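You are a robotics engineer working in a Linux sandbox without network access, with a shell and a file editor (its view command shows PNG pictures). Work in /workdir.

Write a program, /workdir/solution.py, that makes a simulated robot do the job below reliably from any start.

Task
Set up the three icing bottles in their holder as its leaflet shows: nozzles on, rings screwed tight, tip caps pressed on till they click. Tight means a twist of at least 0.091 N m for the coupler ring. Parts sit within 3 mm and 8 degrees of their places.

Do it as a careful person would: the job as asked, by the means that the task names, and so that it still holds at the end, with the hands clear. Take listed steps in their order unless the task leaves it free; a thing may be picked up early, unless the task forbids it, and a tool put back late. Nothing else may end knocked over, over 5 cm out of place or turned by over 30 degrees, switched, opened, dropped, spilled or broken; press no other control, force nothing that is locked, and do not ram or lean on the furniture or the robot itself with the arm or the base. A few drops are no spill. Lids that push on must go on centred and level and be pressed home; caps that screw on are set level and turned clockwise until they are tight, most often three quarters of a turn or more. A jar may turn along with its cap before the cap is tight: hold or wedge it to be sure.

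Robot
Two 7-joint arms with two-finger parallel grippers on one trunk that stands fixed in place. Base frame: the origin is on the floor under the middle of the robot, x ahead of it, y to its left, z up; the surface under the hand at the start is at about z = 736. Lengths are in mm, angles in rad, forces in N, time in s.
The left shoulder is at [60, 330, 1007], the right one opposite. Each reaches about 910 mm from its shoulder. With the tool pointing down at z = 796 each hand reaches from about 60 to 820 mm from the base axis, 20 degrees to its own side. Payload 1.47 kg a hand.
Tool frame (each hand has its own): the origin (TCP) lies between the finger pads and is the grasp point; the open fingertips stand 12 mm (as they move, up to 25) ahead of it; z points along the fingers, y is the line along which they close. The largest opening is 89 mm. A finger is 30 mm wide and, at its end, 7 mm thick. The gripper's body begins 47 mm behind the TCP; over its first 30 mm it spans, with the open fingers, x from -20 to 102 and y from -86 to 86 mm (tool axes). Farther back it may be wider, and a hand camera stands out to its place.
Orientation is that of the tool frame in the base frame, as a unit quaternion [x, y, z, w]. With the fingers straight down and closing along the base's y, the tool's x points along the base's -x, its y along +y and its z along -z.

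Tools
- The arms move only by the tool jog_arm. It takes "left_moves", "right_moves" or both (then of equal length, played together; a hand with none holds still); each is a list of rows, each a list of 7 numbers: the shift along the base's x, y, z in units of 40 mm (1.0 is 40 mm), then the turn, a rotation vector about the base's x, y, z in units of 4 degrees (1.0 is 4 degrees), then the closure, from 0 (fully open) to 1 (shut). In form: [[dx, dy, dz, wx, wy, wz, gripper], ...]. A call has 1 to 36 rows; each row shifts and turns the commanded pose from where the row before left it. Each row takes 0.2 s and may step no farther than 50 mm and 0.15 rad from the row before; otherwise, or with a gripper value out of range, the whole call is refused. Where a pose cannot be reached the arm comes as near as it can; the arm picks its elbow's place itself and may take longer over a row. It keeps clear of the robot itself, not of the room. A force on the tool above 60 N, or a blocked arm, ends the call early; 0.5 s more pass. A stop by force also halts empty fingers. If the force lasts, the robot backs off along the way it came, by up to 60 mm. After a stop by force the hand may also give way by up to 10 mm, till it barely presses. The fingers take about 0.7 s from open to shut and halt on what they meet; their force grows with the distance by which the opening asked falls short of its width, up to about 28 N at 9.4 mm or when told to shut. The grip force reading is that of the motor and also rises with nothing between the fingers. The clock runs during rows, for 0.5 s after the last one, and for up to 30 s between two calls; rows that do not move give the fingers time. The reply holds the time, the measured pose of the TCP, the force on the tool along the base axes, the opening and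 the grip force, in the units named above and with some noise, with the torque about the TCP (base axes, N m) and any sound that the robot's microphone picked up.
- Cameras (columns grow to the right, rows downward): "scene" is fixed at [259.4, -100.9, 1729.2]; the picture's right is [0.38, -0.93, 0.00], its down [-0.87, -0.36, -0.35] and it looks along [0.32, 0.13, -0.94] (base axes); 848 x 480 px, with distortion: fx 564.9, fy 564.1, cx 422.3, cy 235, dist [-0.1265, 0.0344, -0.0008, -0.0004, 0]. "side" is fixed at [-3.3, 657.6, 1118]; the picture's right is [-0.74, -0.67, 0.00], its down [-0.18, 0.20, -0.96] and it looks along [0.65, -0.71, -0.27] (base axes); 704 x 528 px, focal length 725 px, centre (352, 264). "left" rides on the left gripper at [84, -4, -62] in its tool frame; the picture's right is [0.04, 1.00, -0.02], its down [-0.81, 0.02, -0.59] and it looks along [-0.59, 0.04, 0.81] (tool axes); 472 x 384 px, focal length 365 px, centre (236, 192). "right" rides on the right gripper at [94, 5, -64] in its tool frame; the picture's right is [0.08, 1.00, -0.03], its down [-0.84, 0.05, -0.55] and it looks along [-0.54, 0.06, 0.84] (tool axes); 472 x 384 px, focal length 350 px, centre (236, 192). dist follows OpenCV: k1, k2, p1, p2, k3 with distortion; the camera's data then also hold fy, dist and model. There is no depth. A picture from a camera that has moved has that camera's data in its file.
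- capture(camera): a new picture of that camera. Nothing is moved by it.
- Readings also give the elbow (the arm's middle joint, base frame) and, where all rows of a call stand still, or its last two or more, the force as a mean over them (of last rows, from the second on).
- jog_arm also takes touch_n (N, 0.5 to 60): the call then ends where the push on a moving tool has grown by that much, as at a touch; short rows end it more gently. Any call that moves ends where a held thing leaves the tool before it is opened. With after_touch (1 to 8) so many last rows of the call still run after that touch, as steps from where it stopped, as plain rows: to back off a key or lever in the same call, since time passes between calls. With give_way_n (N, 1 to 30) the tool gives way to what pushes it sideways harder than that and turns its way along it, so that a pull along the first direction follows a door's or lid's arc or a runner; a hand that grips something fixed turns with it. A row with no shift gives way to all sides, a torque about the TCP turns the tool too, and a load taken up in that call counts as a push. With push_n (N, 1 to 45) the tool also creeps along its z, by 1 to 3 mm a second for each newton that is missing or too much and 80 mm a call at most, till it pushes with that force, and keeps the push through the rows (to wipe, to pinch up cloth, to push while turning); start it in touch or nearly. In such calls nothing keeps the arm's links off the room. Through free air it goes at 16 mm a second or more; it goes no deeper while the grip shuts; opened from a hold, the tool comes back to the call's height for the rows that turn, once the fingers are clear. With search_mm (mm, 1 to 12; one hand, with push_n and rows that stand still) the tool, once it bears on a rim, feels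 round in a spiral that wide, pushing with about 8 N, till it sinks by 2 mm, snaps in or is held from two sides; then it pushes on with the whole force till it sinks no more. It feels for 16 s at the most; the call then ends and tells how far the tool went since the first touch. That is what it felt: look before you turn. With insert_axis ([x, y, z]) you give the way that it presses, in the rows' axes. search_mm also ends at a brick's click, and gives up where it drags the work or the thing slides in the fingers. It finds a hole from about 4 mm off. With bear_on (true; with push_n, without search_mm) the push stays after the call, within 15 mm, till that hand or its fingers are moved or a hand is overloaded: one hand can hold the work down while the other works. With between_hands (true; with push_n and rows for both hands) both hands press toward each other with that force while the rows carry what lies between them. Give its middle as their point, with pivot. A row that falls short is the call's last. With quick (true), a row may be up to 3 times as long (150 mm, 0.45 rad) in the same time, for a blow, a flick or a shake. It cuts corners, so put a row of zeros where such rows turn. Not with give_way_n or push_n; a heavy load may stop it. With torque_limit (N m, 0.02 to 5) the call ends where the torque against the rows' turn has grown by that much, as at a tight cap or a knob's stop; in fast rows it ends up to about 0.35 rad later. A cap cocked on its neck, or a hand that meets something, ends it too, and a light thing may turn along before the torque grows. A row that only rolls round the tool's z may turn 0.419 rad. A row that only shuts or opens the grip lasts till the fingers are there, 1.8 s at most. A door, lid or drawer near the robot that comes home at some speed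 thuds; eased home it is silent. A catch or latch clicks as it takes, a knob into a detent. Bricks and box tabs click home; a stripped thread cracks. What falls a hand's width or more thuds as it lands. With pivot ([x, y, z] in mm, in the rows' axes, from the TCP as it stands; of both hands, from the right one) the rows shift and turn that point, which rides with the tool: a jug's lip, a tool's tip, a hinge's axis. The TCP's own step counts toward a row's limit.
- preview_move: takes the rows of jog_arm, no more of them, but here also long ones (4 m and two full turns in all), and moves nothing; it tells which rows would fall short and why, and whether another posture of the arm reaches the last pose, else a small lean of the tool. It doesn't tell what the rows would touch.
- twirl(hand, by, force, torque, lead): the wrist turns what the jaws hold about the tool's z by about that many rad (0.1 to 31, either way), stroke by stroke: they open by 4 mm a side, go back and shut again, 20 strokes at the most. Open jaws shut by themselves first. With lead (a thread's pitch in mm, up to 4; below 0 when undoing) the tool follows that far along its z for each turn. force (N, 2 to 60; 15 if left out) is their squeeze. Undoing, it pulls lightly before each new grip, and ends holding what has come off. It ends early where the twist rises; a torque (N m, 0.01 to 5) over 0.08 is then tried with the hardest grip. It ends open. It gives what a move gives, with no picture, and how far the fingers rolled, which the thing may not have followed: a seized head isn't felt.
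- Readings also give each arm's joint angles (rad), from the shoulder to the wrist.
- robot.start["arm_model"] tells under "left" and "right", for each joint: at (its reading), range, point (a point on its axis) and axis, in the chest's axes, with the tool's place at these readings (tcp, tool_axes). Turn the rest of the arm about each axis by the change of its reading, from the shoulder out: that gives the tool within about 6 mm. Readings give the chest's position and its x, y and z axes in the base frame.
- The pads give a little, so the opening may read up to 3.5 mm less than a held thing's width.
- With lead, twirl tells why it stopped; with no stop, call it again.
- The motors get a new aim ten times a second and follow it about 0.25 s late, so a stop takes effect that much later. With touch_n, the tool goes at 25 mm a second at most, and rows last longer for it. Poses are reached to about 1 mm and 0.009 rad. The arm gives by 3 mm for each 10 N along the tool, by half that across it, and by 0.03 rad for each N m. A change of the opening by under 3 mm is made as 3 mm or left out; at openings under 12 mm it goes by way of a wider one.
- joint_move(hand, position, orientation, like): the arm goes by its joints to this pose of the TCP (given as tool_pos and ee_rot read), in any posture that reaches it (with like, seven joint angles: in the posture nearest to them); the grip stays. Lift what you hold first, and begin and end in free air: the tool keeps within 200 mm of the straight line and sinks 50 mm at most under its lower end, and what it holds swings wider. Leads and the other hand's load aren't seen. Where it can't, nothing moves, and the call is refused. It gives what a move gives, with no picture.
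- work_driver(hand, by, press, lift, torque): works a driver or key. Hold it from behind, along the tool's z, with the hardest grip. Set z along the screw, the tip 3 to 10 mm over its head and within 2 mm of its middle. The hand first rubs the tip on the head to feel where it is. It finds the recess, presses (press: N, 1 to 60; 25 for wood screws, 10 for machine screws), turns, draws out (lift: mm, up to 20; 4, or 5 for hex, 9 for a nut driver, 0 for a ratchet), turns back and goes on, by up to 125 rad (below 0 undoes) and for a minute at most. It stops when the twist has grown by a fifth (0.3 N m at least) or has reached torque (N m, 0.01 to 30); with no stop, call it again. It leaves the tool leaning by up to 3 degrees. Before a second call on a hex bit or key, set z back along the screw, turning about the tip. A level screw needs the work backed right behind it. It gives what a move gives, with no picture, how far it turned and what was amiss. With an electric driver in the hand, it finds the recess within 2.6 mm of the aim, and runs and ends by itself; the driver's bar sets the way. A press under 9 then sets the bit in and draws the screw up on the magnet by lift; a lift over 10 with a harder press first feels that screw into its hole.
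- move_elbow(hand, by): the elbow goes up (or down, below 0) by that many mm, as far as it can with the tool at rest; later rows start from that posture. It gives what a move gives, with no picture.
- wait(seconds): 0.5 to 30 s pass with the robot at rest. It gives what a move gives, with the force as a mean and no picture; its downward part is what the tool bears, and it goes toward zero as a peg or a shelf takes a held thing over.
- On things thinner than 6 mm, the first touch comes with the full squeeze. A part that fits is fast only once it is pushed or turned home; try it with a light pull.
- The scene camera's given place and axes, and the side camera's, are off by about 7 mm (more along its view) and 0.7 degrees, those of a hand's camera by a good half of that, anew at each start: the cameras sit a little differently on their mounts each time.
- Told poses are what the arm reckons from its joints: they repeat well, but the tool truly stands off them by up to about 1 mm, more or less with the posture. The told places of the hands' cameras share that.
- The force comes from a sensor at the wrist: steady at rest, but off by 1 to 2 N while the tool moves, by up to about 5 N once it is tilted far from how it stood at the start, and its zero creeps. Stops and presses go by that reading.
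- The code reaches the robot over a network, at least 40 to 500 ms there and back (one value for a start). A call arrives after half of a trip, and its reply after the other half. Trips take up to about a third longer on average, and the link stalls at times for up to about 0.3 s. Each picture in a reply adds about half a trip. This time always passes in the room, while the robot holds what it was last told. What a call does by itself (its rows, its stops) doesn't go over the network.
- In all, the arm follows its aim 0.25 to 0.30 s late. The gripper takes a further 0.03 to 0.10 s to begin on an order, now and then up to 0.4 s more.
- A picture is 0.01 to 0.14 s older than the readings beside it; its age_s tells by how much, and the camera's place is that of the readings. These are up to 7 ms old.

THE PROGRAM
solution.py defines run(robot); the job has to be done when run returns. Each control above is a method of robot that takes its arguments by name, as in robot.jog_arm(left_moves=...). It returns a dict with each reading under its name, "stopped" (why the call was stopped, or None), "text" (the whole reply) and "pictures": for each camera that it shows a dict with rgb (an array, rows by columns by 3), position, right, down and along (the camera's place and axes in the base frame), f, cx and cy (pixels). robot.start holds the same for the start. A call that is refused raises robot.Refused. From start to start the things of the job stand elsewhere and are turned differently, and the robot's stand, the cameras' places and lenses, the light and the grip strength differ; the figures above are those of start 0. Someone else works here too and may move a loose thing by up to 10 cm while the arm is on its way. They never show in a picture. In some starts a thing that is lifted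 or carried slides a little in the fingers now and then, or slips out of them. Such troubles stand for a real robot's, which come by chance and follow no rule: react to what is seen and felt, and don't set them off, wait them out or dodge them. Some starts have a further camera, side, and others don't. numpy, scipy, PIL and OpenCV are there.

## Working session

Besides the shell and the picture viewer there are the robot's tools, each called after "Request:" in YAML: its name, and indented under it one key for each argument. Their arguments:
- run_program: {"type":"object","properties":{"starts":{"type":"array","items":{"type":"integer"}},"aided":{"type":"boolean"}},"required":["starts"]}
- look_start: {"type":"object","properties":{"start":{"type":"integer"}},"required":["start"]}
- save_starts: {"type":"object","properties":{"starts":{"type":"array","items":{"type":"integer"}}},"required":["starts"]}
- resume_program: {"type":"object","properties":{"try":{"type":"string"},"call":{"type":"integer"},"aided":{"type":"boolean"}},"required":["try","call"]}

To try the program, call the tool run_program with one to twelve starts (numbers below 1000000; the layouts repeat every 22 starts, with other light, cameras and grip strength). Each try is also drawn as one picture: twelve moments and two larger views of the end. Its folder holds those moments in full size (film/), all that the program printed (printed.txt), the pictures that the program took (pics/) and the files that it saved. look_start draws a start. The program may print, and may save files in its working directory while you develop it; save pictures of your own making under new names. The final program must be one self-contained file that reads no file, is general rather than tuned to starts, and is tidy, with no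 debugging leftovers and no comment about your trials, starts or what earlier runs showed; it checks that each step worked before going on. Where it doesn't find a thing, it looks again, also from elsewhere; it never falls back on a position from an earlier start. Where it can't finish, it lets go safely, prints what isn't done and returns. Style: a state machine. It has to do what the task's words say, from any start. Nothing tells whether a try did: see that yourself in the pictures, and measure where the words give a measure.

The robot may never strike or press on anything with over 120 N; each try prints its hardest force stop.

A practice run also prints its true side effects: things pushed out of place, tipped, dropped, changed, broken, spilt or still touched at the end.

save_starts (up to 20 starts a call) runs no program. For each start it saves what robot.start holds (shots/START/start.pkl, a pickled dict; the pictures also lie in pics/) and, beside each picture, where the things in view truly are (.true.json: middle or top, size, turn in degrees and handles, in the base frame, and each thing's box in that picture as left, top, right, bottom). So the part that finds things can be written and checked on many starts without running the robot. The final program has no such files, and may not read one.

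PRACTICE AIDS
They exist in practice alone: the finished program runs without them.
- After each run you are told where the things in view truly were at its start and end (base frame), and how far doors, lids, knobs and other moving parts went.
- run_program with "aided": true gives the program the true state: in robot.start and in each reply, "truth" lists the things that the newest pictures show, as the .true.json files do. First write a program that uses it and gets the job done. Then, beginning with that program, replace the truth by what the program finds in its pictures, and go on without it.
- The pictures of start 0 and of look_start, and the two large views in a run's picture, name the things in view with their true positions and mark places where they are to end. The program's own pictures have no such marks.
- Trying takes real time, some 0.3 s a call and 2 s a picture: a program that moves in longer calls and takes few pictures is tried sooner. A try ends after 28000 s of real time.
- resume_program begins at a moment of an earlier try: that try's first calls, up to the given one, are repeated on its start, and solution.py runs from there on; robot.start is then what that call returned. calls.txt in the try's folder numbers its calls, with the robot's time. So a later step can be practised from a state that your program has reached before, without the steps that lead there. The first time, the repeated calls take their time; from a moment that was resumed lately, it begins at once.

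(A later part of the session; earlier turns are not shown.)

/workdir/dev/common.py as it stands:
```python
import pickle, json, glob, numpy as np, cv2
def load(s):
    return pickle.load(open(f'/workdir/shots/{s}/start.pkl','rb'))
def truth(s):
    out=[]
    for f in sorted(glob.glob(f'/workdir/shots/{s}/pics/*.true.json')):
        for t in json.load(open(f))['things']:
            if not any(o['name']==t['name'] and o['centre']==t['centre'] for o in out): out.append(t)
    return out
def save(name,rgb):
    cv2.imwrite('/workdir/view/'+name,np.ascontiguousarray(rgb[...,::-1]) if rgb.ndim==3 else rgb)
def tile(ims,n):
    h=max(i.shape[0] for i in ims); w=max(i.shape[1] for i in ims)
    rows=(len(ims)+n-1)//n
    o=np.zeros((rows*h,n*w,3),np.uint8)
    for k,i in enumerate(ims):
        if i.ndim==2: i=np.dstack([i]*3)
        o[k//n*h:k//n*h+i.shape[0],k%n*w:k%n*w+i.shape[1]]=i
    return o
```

View /workdir/view/a.png

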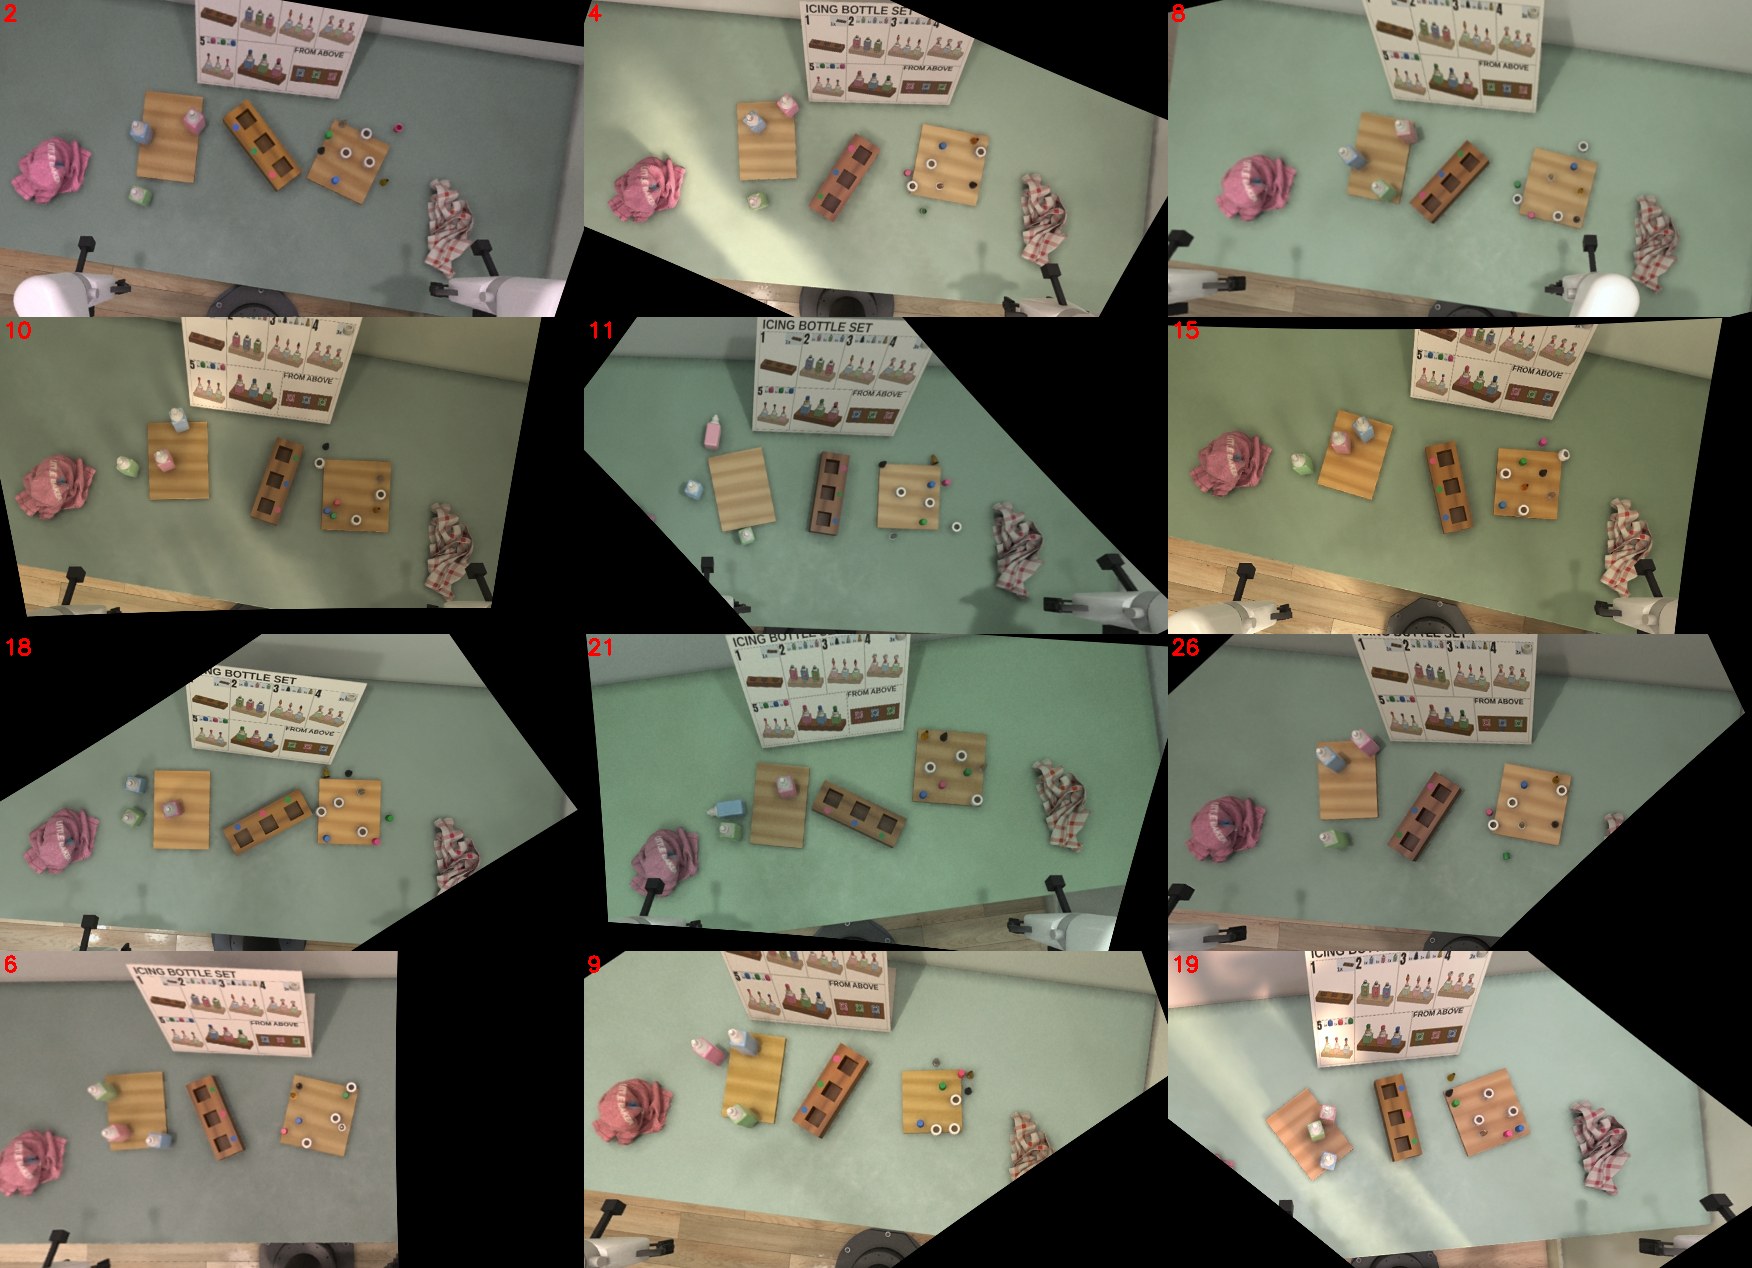

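View /workdir/view/b.png

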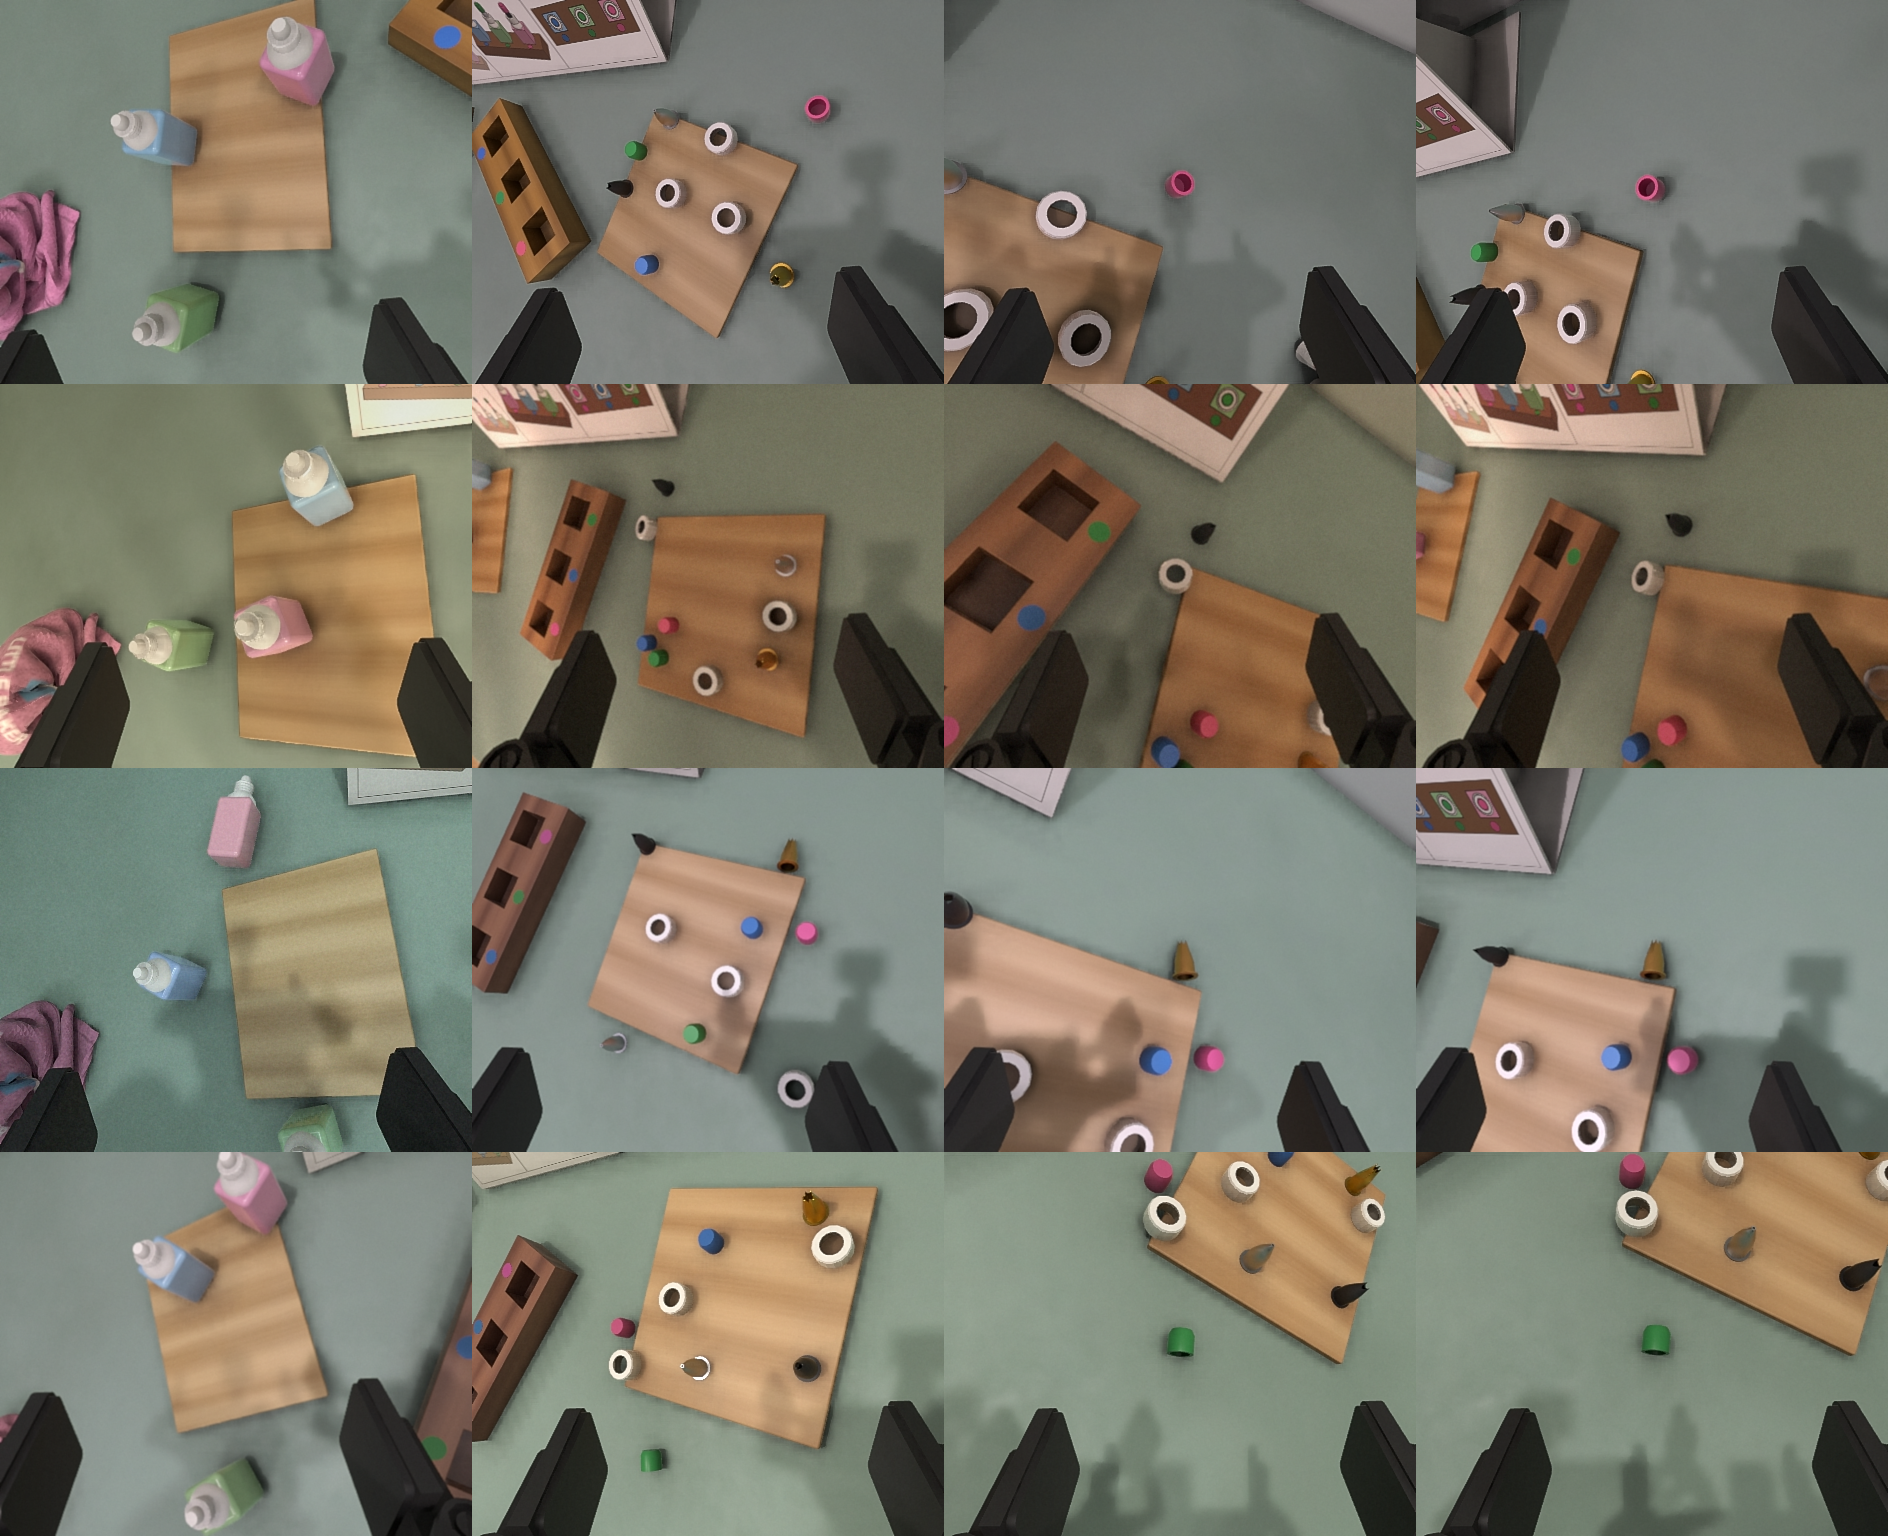

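```bash
cd /workdir; for s in 26 2; do echo == $s; grep -v '^$' runs/008_start$s/printed.txt | sed -E 's/"[a-z]+ joints allow[^"]*",? ?//; s/ F=.* g=[0-9.]+//; s/ pics=\[\]//; s/stop=None//' | paste - - | tail -7| cut -c1-330; done; grep -h -o 'stop=[^N][^[]*' runs/008_*/printed.txt | cut -c1-200 | sort | uniq -c | head; cat runs/008_*/printed.txt | grep err | tr -d '[]' | awk '{d=sqrt($2*$2+$3*$3+$4*$4); if(d>3) n++} END{print n, NR}'
```

```text
== 26
view       t=26.9 p=[554.8  21.6 933.3] q=[ 0.4   0.22  0.22  2.09 -0.09  0.32 -0.81]  []	   err [ 0.07  0.76 -0.48]
view       t=29.6 p=[522.6 -56.1 903.9] q=[-0.48  0.53  1.16  2.6   0.39 -0.83 -0.67]  []	   err [ 0.02 -1.12 -0.17]
view       t=32.5 p=[594.7 -57.8 925. ] q=[-0.09  0.82  1.04  1.33  2.26 -0.96 -1.8 ]  []	   err [-0.05  0.89  0.57]
view       t=35.4 p=[ 540.9 -392.9  943.2] q=[-1.64  0.91  1.73  2.11  2.3  -0.55 -2.67]  []	   err [ 0.48 -0.36  0.42]
view       t=37.7 p=[ 524.  -215.6  957.2] q=[-1.97 -0.15  2.63  2.21  2.   -0.67 -1.81]  []	   err [-0.38  0.18 -0.67]
view       t=39.5 p=[ 405.1 -191.   892.4] q=[-1.64 -0.02  2.69  2.82  1.46 -0.8  -0.97]  []	   err [-0.58 -0.37  0.19]
view       t=40.6 p=[ 413.8 -223.9  889.2] q=[-1.67  0.25  2.47  2.98  1.13 -0.73 -0.83]  ["right hand out of reach, approached as far as the arm can: row 2 (row 2: the arm would meet the robot's body; short by 4.0 mm and 0.017 rad)", ]	   err [-23.5   93.19   9.87]
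== 2
view       t=35.1 p=[626.3  31.7 931.1] q=[ 0.35  0.47  0.28  1.68 -0.38  0.63 -0.55]  []	   err [0.22 0.92 0.17]
view       t=38.9 p=[588.9 -31.7 899.9] q=[ 0.64  0.34 -0.14  2.35 -0.05 -0.47  0.08]  []	   err [ 0.6  -0.07 -0.2 ]
view       t=42.7 p=[668.4 -32.7 934.2] q=[ 0.54  0.47 -0.13  1.65  0.27  0.64  0.63]  []	   err [-1.59 -0.1  -0.27]
view       t=46.6 p=[ 608.2 -359.1  951.2] q=[-0.07  0.04 -0.1   2.22  1.06  0.58 -0.96]  []	   err [1.36 0.58 0.54]
view       t=50.2 p=[ 588.8 -181.4  946.4] q=[ 0.14  0.06  0.25  2.22 -1.07  0.59  0.99]  []	   err [ 0.44 -0.49 -0.6 ]
view       t=53.4 p=[ 672.1 -302.5  881.5] q=[ 0.04  0.35  0.08  2.03 -1.41  0.49  1.23]  []	   err [-0.82 -0.39  0.1 ]
view       t=57.0 p=[ 664.3 -433.1  885.9] q=[-1.37  0.8   1.11  2.13 -0.69  0.09  0.31]  []	   err [0.51 0.57 0.49]
1 144
```

```bash
mkdir -p /workdir/dev/src; cd /workdir/dev; cat > src/10_geometry.py <<'E'
# ---------------------------------------------------------------------------------------------
# Geometry
# ---------------------------------------------------------------------------------------------

UP = np.array([0.0, 0.0, 1.0])


def unit(vector):
    vector = np.asarray(vector, float)
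    return vector / (np.linalg.norm(vector, axis=-1, keepdims=True) + 1e-12)


def shift(x=0.0, y=0.0, z=0.0):
    pose = np.eye(4)
    pose[:3, 3] = x, y, z
    return pose


def turn(x=0.0, y=0.0, z=0.0):
    """The turn by a rotation vector, given in degrees."""
    pose = np.eye(4)
    pose[:3, :3] = cv2.Rodrigues(np.radians(np.array([x, y, z], float)))[0]
    return pose


def moved(pose, step, pivot):
    """The pose after a turn by step[3:] about the pivot and a shift by step[:3]."""
    return shift(*(pivot + step[:3])) @ turn(*step[3:]) @ shift(*-pivot) @ pose


def apply(pose, points):
    return np.asarray(points, float) @ pose[:3, :3].T + pose[:3, 3]


def bearing(vector):
    return np.degrees(np.arctan2(vector[1], vector[0]))


def wrap(angle, period=360.0):
    return (angle + period / 2) % period - period / 2


def angle_between(a, b):
    return np.degrees(np.arccos(np.clip(np.sum(unit(a) * unit(b), axis=-1), -1, 1)))


def swing(a, b):
    """The shortest rotation vector that takes direction a to direction b."""
    axis = np.cross(a, b)
    if np.linalg.norm(axis) < 1e-9:
        axis = np.cross(a, np.roll(a, 1) + [0.1, 0.2, 0.3])
    return unit(axis) * angle_between(a, b)


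def difference(a, b):
    """The shift and the rotation vector, in base axes, that lead from pose a to pose b."""
    rotation = Rotation.from_matrix(b[:3, :3] @ a[:3, :3].T).as_rotvec(degrees=True)
    return np.concatenate([b[:3, 3] - a[:3, 3], rotation])


def distance(a, b):
    return float(np.linalg.norm(np.asarray(a) - b))


def pointing(azimuth, lean=0.0):
    """A tool with its camera towards the azimuth and its fingers leaning that way from straight down."""
    return turn(z=azimuth) @ turn(y=-lean) @ turn(x=180)


def heading(tool):
    """The azimuth of a tool's camera side, and the swing that leans the tool from straight down."""
    lean = swing(-UP, tool[:3, 2])
    return bearing((turn(*-lean) @ tool)[:3, 0]), lean


def lathe(profile, sides=24):
    """The corners of a round body with the given (radius, height) profile."""
    angles = np.arange(sides) * 2 * np.pi / sides
    ring = np.column_stack([np.cos(angles), np.sin(angles), np.zeros(sides)]) * (1 + 3.3 / sides ** 2)
    return np.vstack([ring * radius + UP * height for radius, height in profile])


def cuboid(low, high):
    return np.array(list(itertools.product(*zip(low, high))), float)


def rounded_cuboid(half_width, height, radius):
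    ball = unit([d for d in itertools.product((0, 0.45, 1), repeat=3) if max(d) == 1])
    corner = ball * radius + [half_width - radius, half_width - radius, height / 2 - radius]
    return np.vstack([corner * signs for signs in cuboid([-1] * 3, [1] * 3)]) + UP * height / 2


def rectangle(half_x, half_y):
    return np.array([[-1, -1, 0], [1, -1, 0], [1, 1, 0], [-1, 1, 0]]) * [half_x, half_y, 0.0]


E
cat > src/50_chain.py <<'E'
# ---------------------------------------------------------------------------------------------
# The arms
# ---------------------------------------------------------------------------------------------

class Chain:
    """The joints of one arm. Works on many postures at once."""

    def __init__(self, model, chest):
        self.rest = np.array(model["at"])
        self.low, self.high = np.array(model["range"]).T
        self.axes = unit(model["axis"]) @ chest[:3, :3].T
        self.points = apply(chest, model["point"])
        tool = shift(*model["tcp"])
        tool[:3, :3] = Rotation.from_matrix(np.array(model["tool_axes"]).T).as_matrix()
        self.tool = chest @ tool
        self.cross = np.array([np.cross(np.eye(3), axis) for axis in self.axes])

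    def forward(self, joints):
        """The tool poses, and the axis of each joint with a point on it."""
        angles = (joints - self.rest)[:, :, None, None]
        links = np.tile(np.eye(4), (len(joints), 7, 1, 1))
        links[..., :3, :3] += np.sin(angles) * self.cross + (1 - np.cos(angles)) * (self.cross @ self.cross)
        links[..., :3, 3] = self.points - (links[..., :3, :3] @ self.points[..., None])[..., 0]
        for k in range(1, 7):
            links[:, k] = links[:, k - 1] @ links[:, k]
        axes = (links[..., :3, :3] @ self.axes[..., None])[..., 0]
        points = (links[..., :3, :3] @ self.points[..., None])[..., 0] + links[..., :3, 3]
        return links[:, 6] @ self.tool, axes, points

    def follow(self, joints, goals, rounds=3, elbow_up=False):
        """The nearby postures that reach the goals, and by how many mm they still miss them."""
        lever = 200.0
        for left in range(rounds, -1, -1):
            tools, axes, points = self.forward(joints)
            spin = Rotation.from_matrix(goals[:, :3, :3] @ tools[:, :3, :3].transpose(0, 2, 1)).as_rotvec()
            error = np.hstack([goals[:, :3, 3] - tools[:, :3, 3], spin * lever])
            miss = np.linalg.norm(error, axis=1)
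            if not left:
                return joints, miss
            jacobian = np.dstack([np.cross(axes, tools[:, None, :3, 3] - points), axes * lever])
            if elbow_up:
                jacobian[:, 2] = 0
            normal = jacobian.transpose(0, 2, 1) @ jacobian + np.eye(6) * (20 + 0.05 * miss ** 2)[:, None, None]
            step = (jacobian @ np.linalg.solve(normal, error[..., None]))[..., 0]
            joints = joints + step / np.maximum(1, np.abs(step).max(1, keepdims=True) / 0.4)


E
cat > t_chain.py <<'E'
import itertools,time
from common import *
from scipy.spatial.transform import Rotation
np.set_printoptions(precision=2,suppress=True,linewidth=200)
exec(open('src/10_geometry.py').read()); exec(open('src/50_chain.py').read())
def tool(l,h):
    T=shift(*l[h+'_tool_pos']); T[:3,:3]=Rotation.from_quat(l[h+'_ee_rot']).as_matrix(); return T
st=load(0); S0=[('start',st,None)]+pickle.load(open('../runs/004_start0/shots.pkl','rb'))[:13]
for S in [S0]+[pickle.load(open(f'../runs/008_start{s}/shots.pkl','rb')) for s in (2,26)]:
    st=S[0][1]; chest=shift(*st['chest position']); chest[:3,:3]=np.array(st['chest axes']).T
    for (h,_,a),(h2,_,b) in zip(S[1:],S[2:]):
        if h!=h2: continue
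        c=Chain(st['arm_model'][h],chest); q=np.array([a[h+'_joint angles']]); A,B=tool(a,h),tool(b,h); d=difference(A,B); m=9
        e=difference(c.forward(q)[0][0],A)
        for t in np.linspace(0,1,30): q,miss=c.follow(q,moved(A,d*t,A[:3,3])[None]); m=min(m,abs(q[0,5]))
        print(h[0],np.array(b[h+'_joint angles']),'pred err',q[0]-b[h+'_joint angles'],'fk %.1f min j6 %.2f'%(np.linalg.norm(e[:3]),m))
E
python3 t_chain.py
```

```text
r [-0.18  0.28  0.36  2.33  0.12  0.04 -0.32] pred err [-0.01  0.    0.01 -0.   -0.02  0.    0.01] fk 0.3 min j6 0.04
r [ 0.08  0.56  0.13  1.68 -0.1   0.91 -0.09] pred err [-0.02  0.    0.02  0.   -0.01  0.    0.01] fk 0.9 min j6 0.04
r [ 0.08  0.61  0.25  1.6  -0.45  1.07 -1.04] pred err [-0. -0.  0.  0. -0.  0.  0.] fk 0.3 min j6 0.91
r [-0.12  0.29  0.34  2.18 -0.84  0.43 -1.87] pred err [-0.  0.  0. -0. -0.  0. -0.] fk 0.7 min j6 0.43
r [-0.26  0.04  0.24  2.58 -0.94  0.18 -1.92] pred err [ 0.    0.   -0.   -0.   -0.01  0.    0.01] fk 0.7 min j6 0.18
r [-0.27  0.25  0.28  2.24 -0.11  0.66 -1.49] pred err [-0.01  0.    0.01 -0.   -0.   -0.   -0.  ] fk 0.6 min j6 0.18
r [-0.13  0.16  0.41  2.7   0.74 -0.28 -0.51] pred err [ 0.    0.   -0.   -0.    0.   -0.   -0.01] fk 0.4 min j6 0.01
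r [ 2.09  0.35 -1.45  2.29  0.76  0.36 -0.45] pred err [ 0.    0.01 -0.   -0.    0.01  0.   -0.01] fk 0.5 min j6 0.00
l [ 0.12  0.23  0.16  1.88 -0.04  1.03  0.13] pred err [ 0.  0. -0. -0.  0.  0. -0.] fk 0.5 min j6 0.40
l [ 0.4   0.45  0.36  1.68 -0.6   1.4  -0.78] pred err [-0.  0.  0. -0. -0.  0. -0.] fk 0.2 min j6 1.03
l [ 0.36 -0.31  0.38  2.73 -1.    0.59 -1.23] pred err [-0.  0. -0.  0. -0. -0.  0.] fk 0.5 min j6 0.59
l [ 0.63  0.29 -0.28  2.42 -0.27 -0.49  0.24] pred err [ 0.  0. -0.  0. -0. -0.  0.] fk 0.6 min j6 0.01
l [-0.11  0.51  0.73  1.73 -0.66  0.66 -0.42] pred err [ 0.02 -0.01 -0.03  0.    0.02 -0.01 -0.01] fk 0.9 min j6 0.00
l [-0.18 -0.16  0.5   2.32 -0.84  0.58  0.77] pred err [-0.03 -0.    0.03  0.    0.01 -0.   -0.  ] fk 1.1 min j6 0.49
l [ 0.31 -0.1  -0.59  2.29  0.92  0.62 -0.91] pred err [-0.  0.  0. -0.  0.  0. -0.] fk 0.3 min j6 0.25
r [ 0.64  0.34 -0.14  2.35 -0.05 -0.47  0.08] pred err [ 0.01  0.   -0.02 -0.   -0.02  0.    0.02] fk 1.2 min j6 0.01
r [ 0.54  0.47 -0.13  1.65  0.27  0.64  0.63] pred err [ 0.02  0.   -0.02  0.    0.02  0.   -0.01] fk 0.4 min j6 0.01
r [-0.07  0.04 -0.1   2.22  1.06  0.58 -0.96] pred err [ 0.03 -0.   -0.03  0.    0.    0.   -0.  ] fk 0.9 min j6 0.40
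r [ 0.14  0.06  0.25  2.22 -1.07  0.59  0.99] pred err [-0.02 -0.    0.02  0.   -0.    0.    0.  ] fk 0.8 min j6 0.14
r [ 0.04  0.35  0.08  2.03 -1.41  0.49  1.23] pred err [-0. -0.  0.  0. -0.  0. -0.] fk 0.3 min j6 0.49
r [-1.37  0.8   1.11  2.13 -0.69  0.09  0.31] pred err [-0.01  0.01  0.   -0.   -0.03  0.01  0.02] fk 0.4 min j6 0.01
l [ 1.55  0.73 -1.29  2.6  -0.53 -1.03  0.87] pred err [ 0.05  0.15 -0.09 -0.02 -0.05 -0.07  0.17] fk 0.7 min j6 0.01
l [ 1.28  0.85 -1.28  1.58 -1.87 -0.99  1.4 ] pred err [ 0.  0. -0.  0.  0. -0. -0.] fk 0.8 min j6 0.74
l [ 1.54  1.08 -1.79  1.87 -1.92 -0.78  2.33] pred err [-0.  0. -0.  0.  0. -0. -0.] fk 0.7 min j6 0.73
l [ 0.53  0.67 -1.18  1.86 -1.51 -1.21  1.83] pred err [ 0.    0.01 -0.01  0.    0.   -0.01 -0.  ] fk 0.2 min j6 0.74
r [-0.48  0.53  1.16  2.6   0.39 -0.83 -0.67] pred err [ 0.03 -0.04 -0.05  0.   -0.03  0.01  0.06] fk 1.0 min j6 0.01
r [-0.09  0.82  1.04  1.33  2.26 -0.96 -1.8 ] pred err [ 0.01 -0.02 -0.03 -0.    0.04  0.02 -0.02] fk 1.0 min j6 0.31
r [-1.64  0.91  1.73  2.11  2.3  -0.55 -2.67] pred err [ 0. -0. -0. -0.  0.  0. -0.] fk 1.2 min j6 0.48
r [-1.97 -0.15  2.63  2.21  2.   -0.67 -1.81] pred err [-0.04  0.    0.05 -0.   -0.01 -0.01  0.  ] fk 0.9 min j6 0.32
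r [-1.64 -0.02  2.69  2.82  1.46 -0.8  -0.97] pred err [-0.09  0.    0.08 -0.    0.   -0.   -0.  ] fk 0.8 min j6 0.66
r [-1.67  0.25  2.47  2.98  1.13 -0.73 -0.83] pred err [-0.09 -0.02  0.09  0.01 -0.02  0.02  0.03] fk 0.5 min j6 0.72
```

```bash
cd /workdir && ls dev dev/src runs && cat dev/src/10_geometry.py dev/src/50_chain.py
```

```text
dev:
common.py
e1.py
e2.py
e3.py
e4.py
e5.py
leaf0.py
look1.py
shape1.py
shape2.py
src
t_chain.py
vis0.py
xlib.py

dev/src:
10_geometry.py
50_chain.py

runs:
003_start0
004_start0
005_start0
006_start0
007_start0
008_start10
008_start11
008_start15
008_start18
008_start19
008_start2
008_start21
008_start26
008_start4
008_start6
008_start8
008_start9
# ---------------------------------------------------------------------------------------------
# Geometry
# ---------------------------------------------------------------------------------------------

UP = np.array([0.0, 0.0, 1.0])


def unit(vector):
    vector = np.asarray(vector, float)
    return vector / (np.linalg.norm(vector, axis=-1, keepdims=True) + 1e-12)


def shift(x=0.0, y=0.0, z=0.0):
    pose = np.eye(4)
    pose[:3, 3] = x, y, z
    return pose


def turn(x=0.0, y=0.0, z=0.0):
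    """The turn by a rotation vector, given in degrees."""
    pose = np.eye(4)
    pose[:3, :3] = cv2.Rodrigues(np.radians(np.array([x, y, z], float)))[0]
    return pose


def moved(pose, step, pivot):
    """The pose after a turn by step[3:] about the pivot and a shift by step[:3]."""
    return shift(*(pivot + step[:3])) @ turn(*step[3:]) @ shift(*-pivot) @ pose


def apply(pose, points):
    return np.asarray(points, float) @ pose[:3, :3].T + pose[:3, 3]


def bearing(vector):
    return np.degrees(np.arctan2(vector[1], vector[0]))


def wrap(angle, period=360.0):
    return (angle + period / 2) % period - period / 2


def angle_between(a, b):
    return np.degrees(np.arccos(np.clip(np.sum(unit(a) * unit(b), axis=-1), -1, 1)))


def swing(a, b):
    """The shortest rotation vector that takes direction a to direction b."""
    axis = np.cross(a, b)
    if np.linalg.norm(axis) < 1e-9:
        axis = np.cross(a, np.roll(a, 1) + [0.1, 0.2, 0.3])
    return unit(axis) * angle_between(a, b)


def difference(a, b):
    """The shift and the rotation vector, in base axes, that lead from pose a to pose b."""
    rotation = Rotation.from_matrix(b[:3, :3] @ a[:3, :3].T).as_rotvec(degrees=True)
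    return np.concatenate([b[:3, 3] - a[:3, 3], rotation])


def distance(a, b):
    return float(np.linalg.norm(np.asarray(a) - b))


def pointing(azimuth, lean=0.0):
    """A tool with its camera towards the azimuth and its fingers leaning that way from straight down."""
    return turn(z=azimuth) @ turn(y=-lean) @ turn(x=180)


def heading(tool):
    """The azimuth of a tool's camera side, and the swing that leans the tool from straight down."""
    lean = swing(-UP, tool[:3, 2])
    return bearing((turn(*-lean) @ tool)[:3, 0]), lean


def lathe(profile, sides=24):
    """The corners of a round body with the given (radius, height) profile."""
    angles = np.arange(sides) * 2 * np.pi / sides
    ring = np.column_stack([np.cos(angles), np.sin(angles), np.zeros(sides)]) * (1 + 3.3 / sides ** 2)
    return np.vstack([ring * radius + UP * height for radius, height in profile])


def cuboid(low, high):
    return np.array(list(itertools.product(*zip(low, high))), float)


def rounded_cuboid(half_width, height, radius):
    ball = unit([d for d in itertools.product((0, 0.45, 1), repeat=3) if max(d) == 1])
    corner = ball * radius + [half_width - radius, half_width - radius, height / 2 - radius]
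    return np.vstack([corner * signs for signs in cuboid([-1] * 3, [1] * 3)]) + UP * height / 2


def rectangle(half_x, half_y):
    return np.array([[-1, -1, 0], [1, -1, 0], [1, 1, 0], [-1, 1, 0]]) * [half_x, half_y, 0.0]


# ---------------------------------------------------------------------------------------------
# The arms
# ---------------------------------------------------------------------------------------------

class Chain:
    """The joints of one arm. Works on many postures at once."""

    def __init__(self, model, chest):
        self.rest = np.array(model["at"])
        self.low, self.high = np.array(model["range"]).T
        self.axes = unit(model["axis"]) @ chest[:3, :3].T
        self.points = apply(chest, model["point"])
        tool = shift(*model["tcp"])
        tool[:3, :3] = Rotation.from_matrix(np.array(model["tool_axes"]).T).as_matrix()
        self.tool = chest @ tool
        self.cross = np.array([np.cross(np.eye(3), axis) for axis in self.axes])

    def forward(self, joints):
        """The tool poses, and the axis of each joint with a point on it."""
        angles = (joints - self.rest)[:, :, None, None]
        links = np.tile(np.eye(4), (len(joints), 7, 1, 1))
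        links[..., :3, :3] += np.sin(angles) * self.cross + (1 - np.cos(angles)) * (self.cross @ self.cross)
        links[..., :3, 3] = self.points - (links[..., :3, :3] @ self.points[..., None])[..., 0]
        for k in range(1, 7):
            links[:, k] = links[:, k - 1] @ links[:, k]
        axes = (links[..., :3, :3] @ self.axes[..., None])[..., 0]
        points = (links[..., :3, :3] @ self.points[..., None])[..., 0] + links[..., :3, 3]
        return links[:, 6] @ self.tool, axes, points

    def follow(self, joints, goals, rounds=3, elbow_up=False):
        """The nearby postures that reach the goals, and by how many mm they still miss them."""
        lever = 200.0
        for left in range(rounds, -1, -1):
            tools, axes, points = self.forward(joints)
            spin = Rotation.from_matrix(goals[:, :3, :3] @ tools[:, :3, :3].transpose(0, 2, 1)).as_rotvec()
            error = np.hstack([goals[:, :3, 3] - tools[:, :3, 3], spin * lever])
            miss = np.linalg.norm(error, axis=1)
            if not left:
                return joints, miss
            jacobian = np.dstack([np.cross(axes, tools[:, None, :3, 3] - points), axes * lever])
            if elbow_up:
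                jacobian[:, 2] = 0
            normal = jacobian.transpose(0, 2, 1) @ jacobian + np.eye(6) * (20 + 0.05 * miss ** 2)[:, None, None]
            step = (jacobian @ np.linalg.solve(normal, error[..., None]))[..., 0]
            joints = joints + step / np.maximum(1, np.abs(step).max(1, keepdims=True) / 0.4)
```

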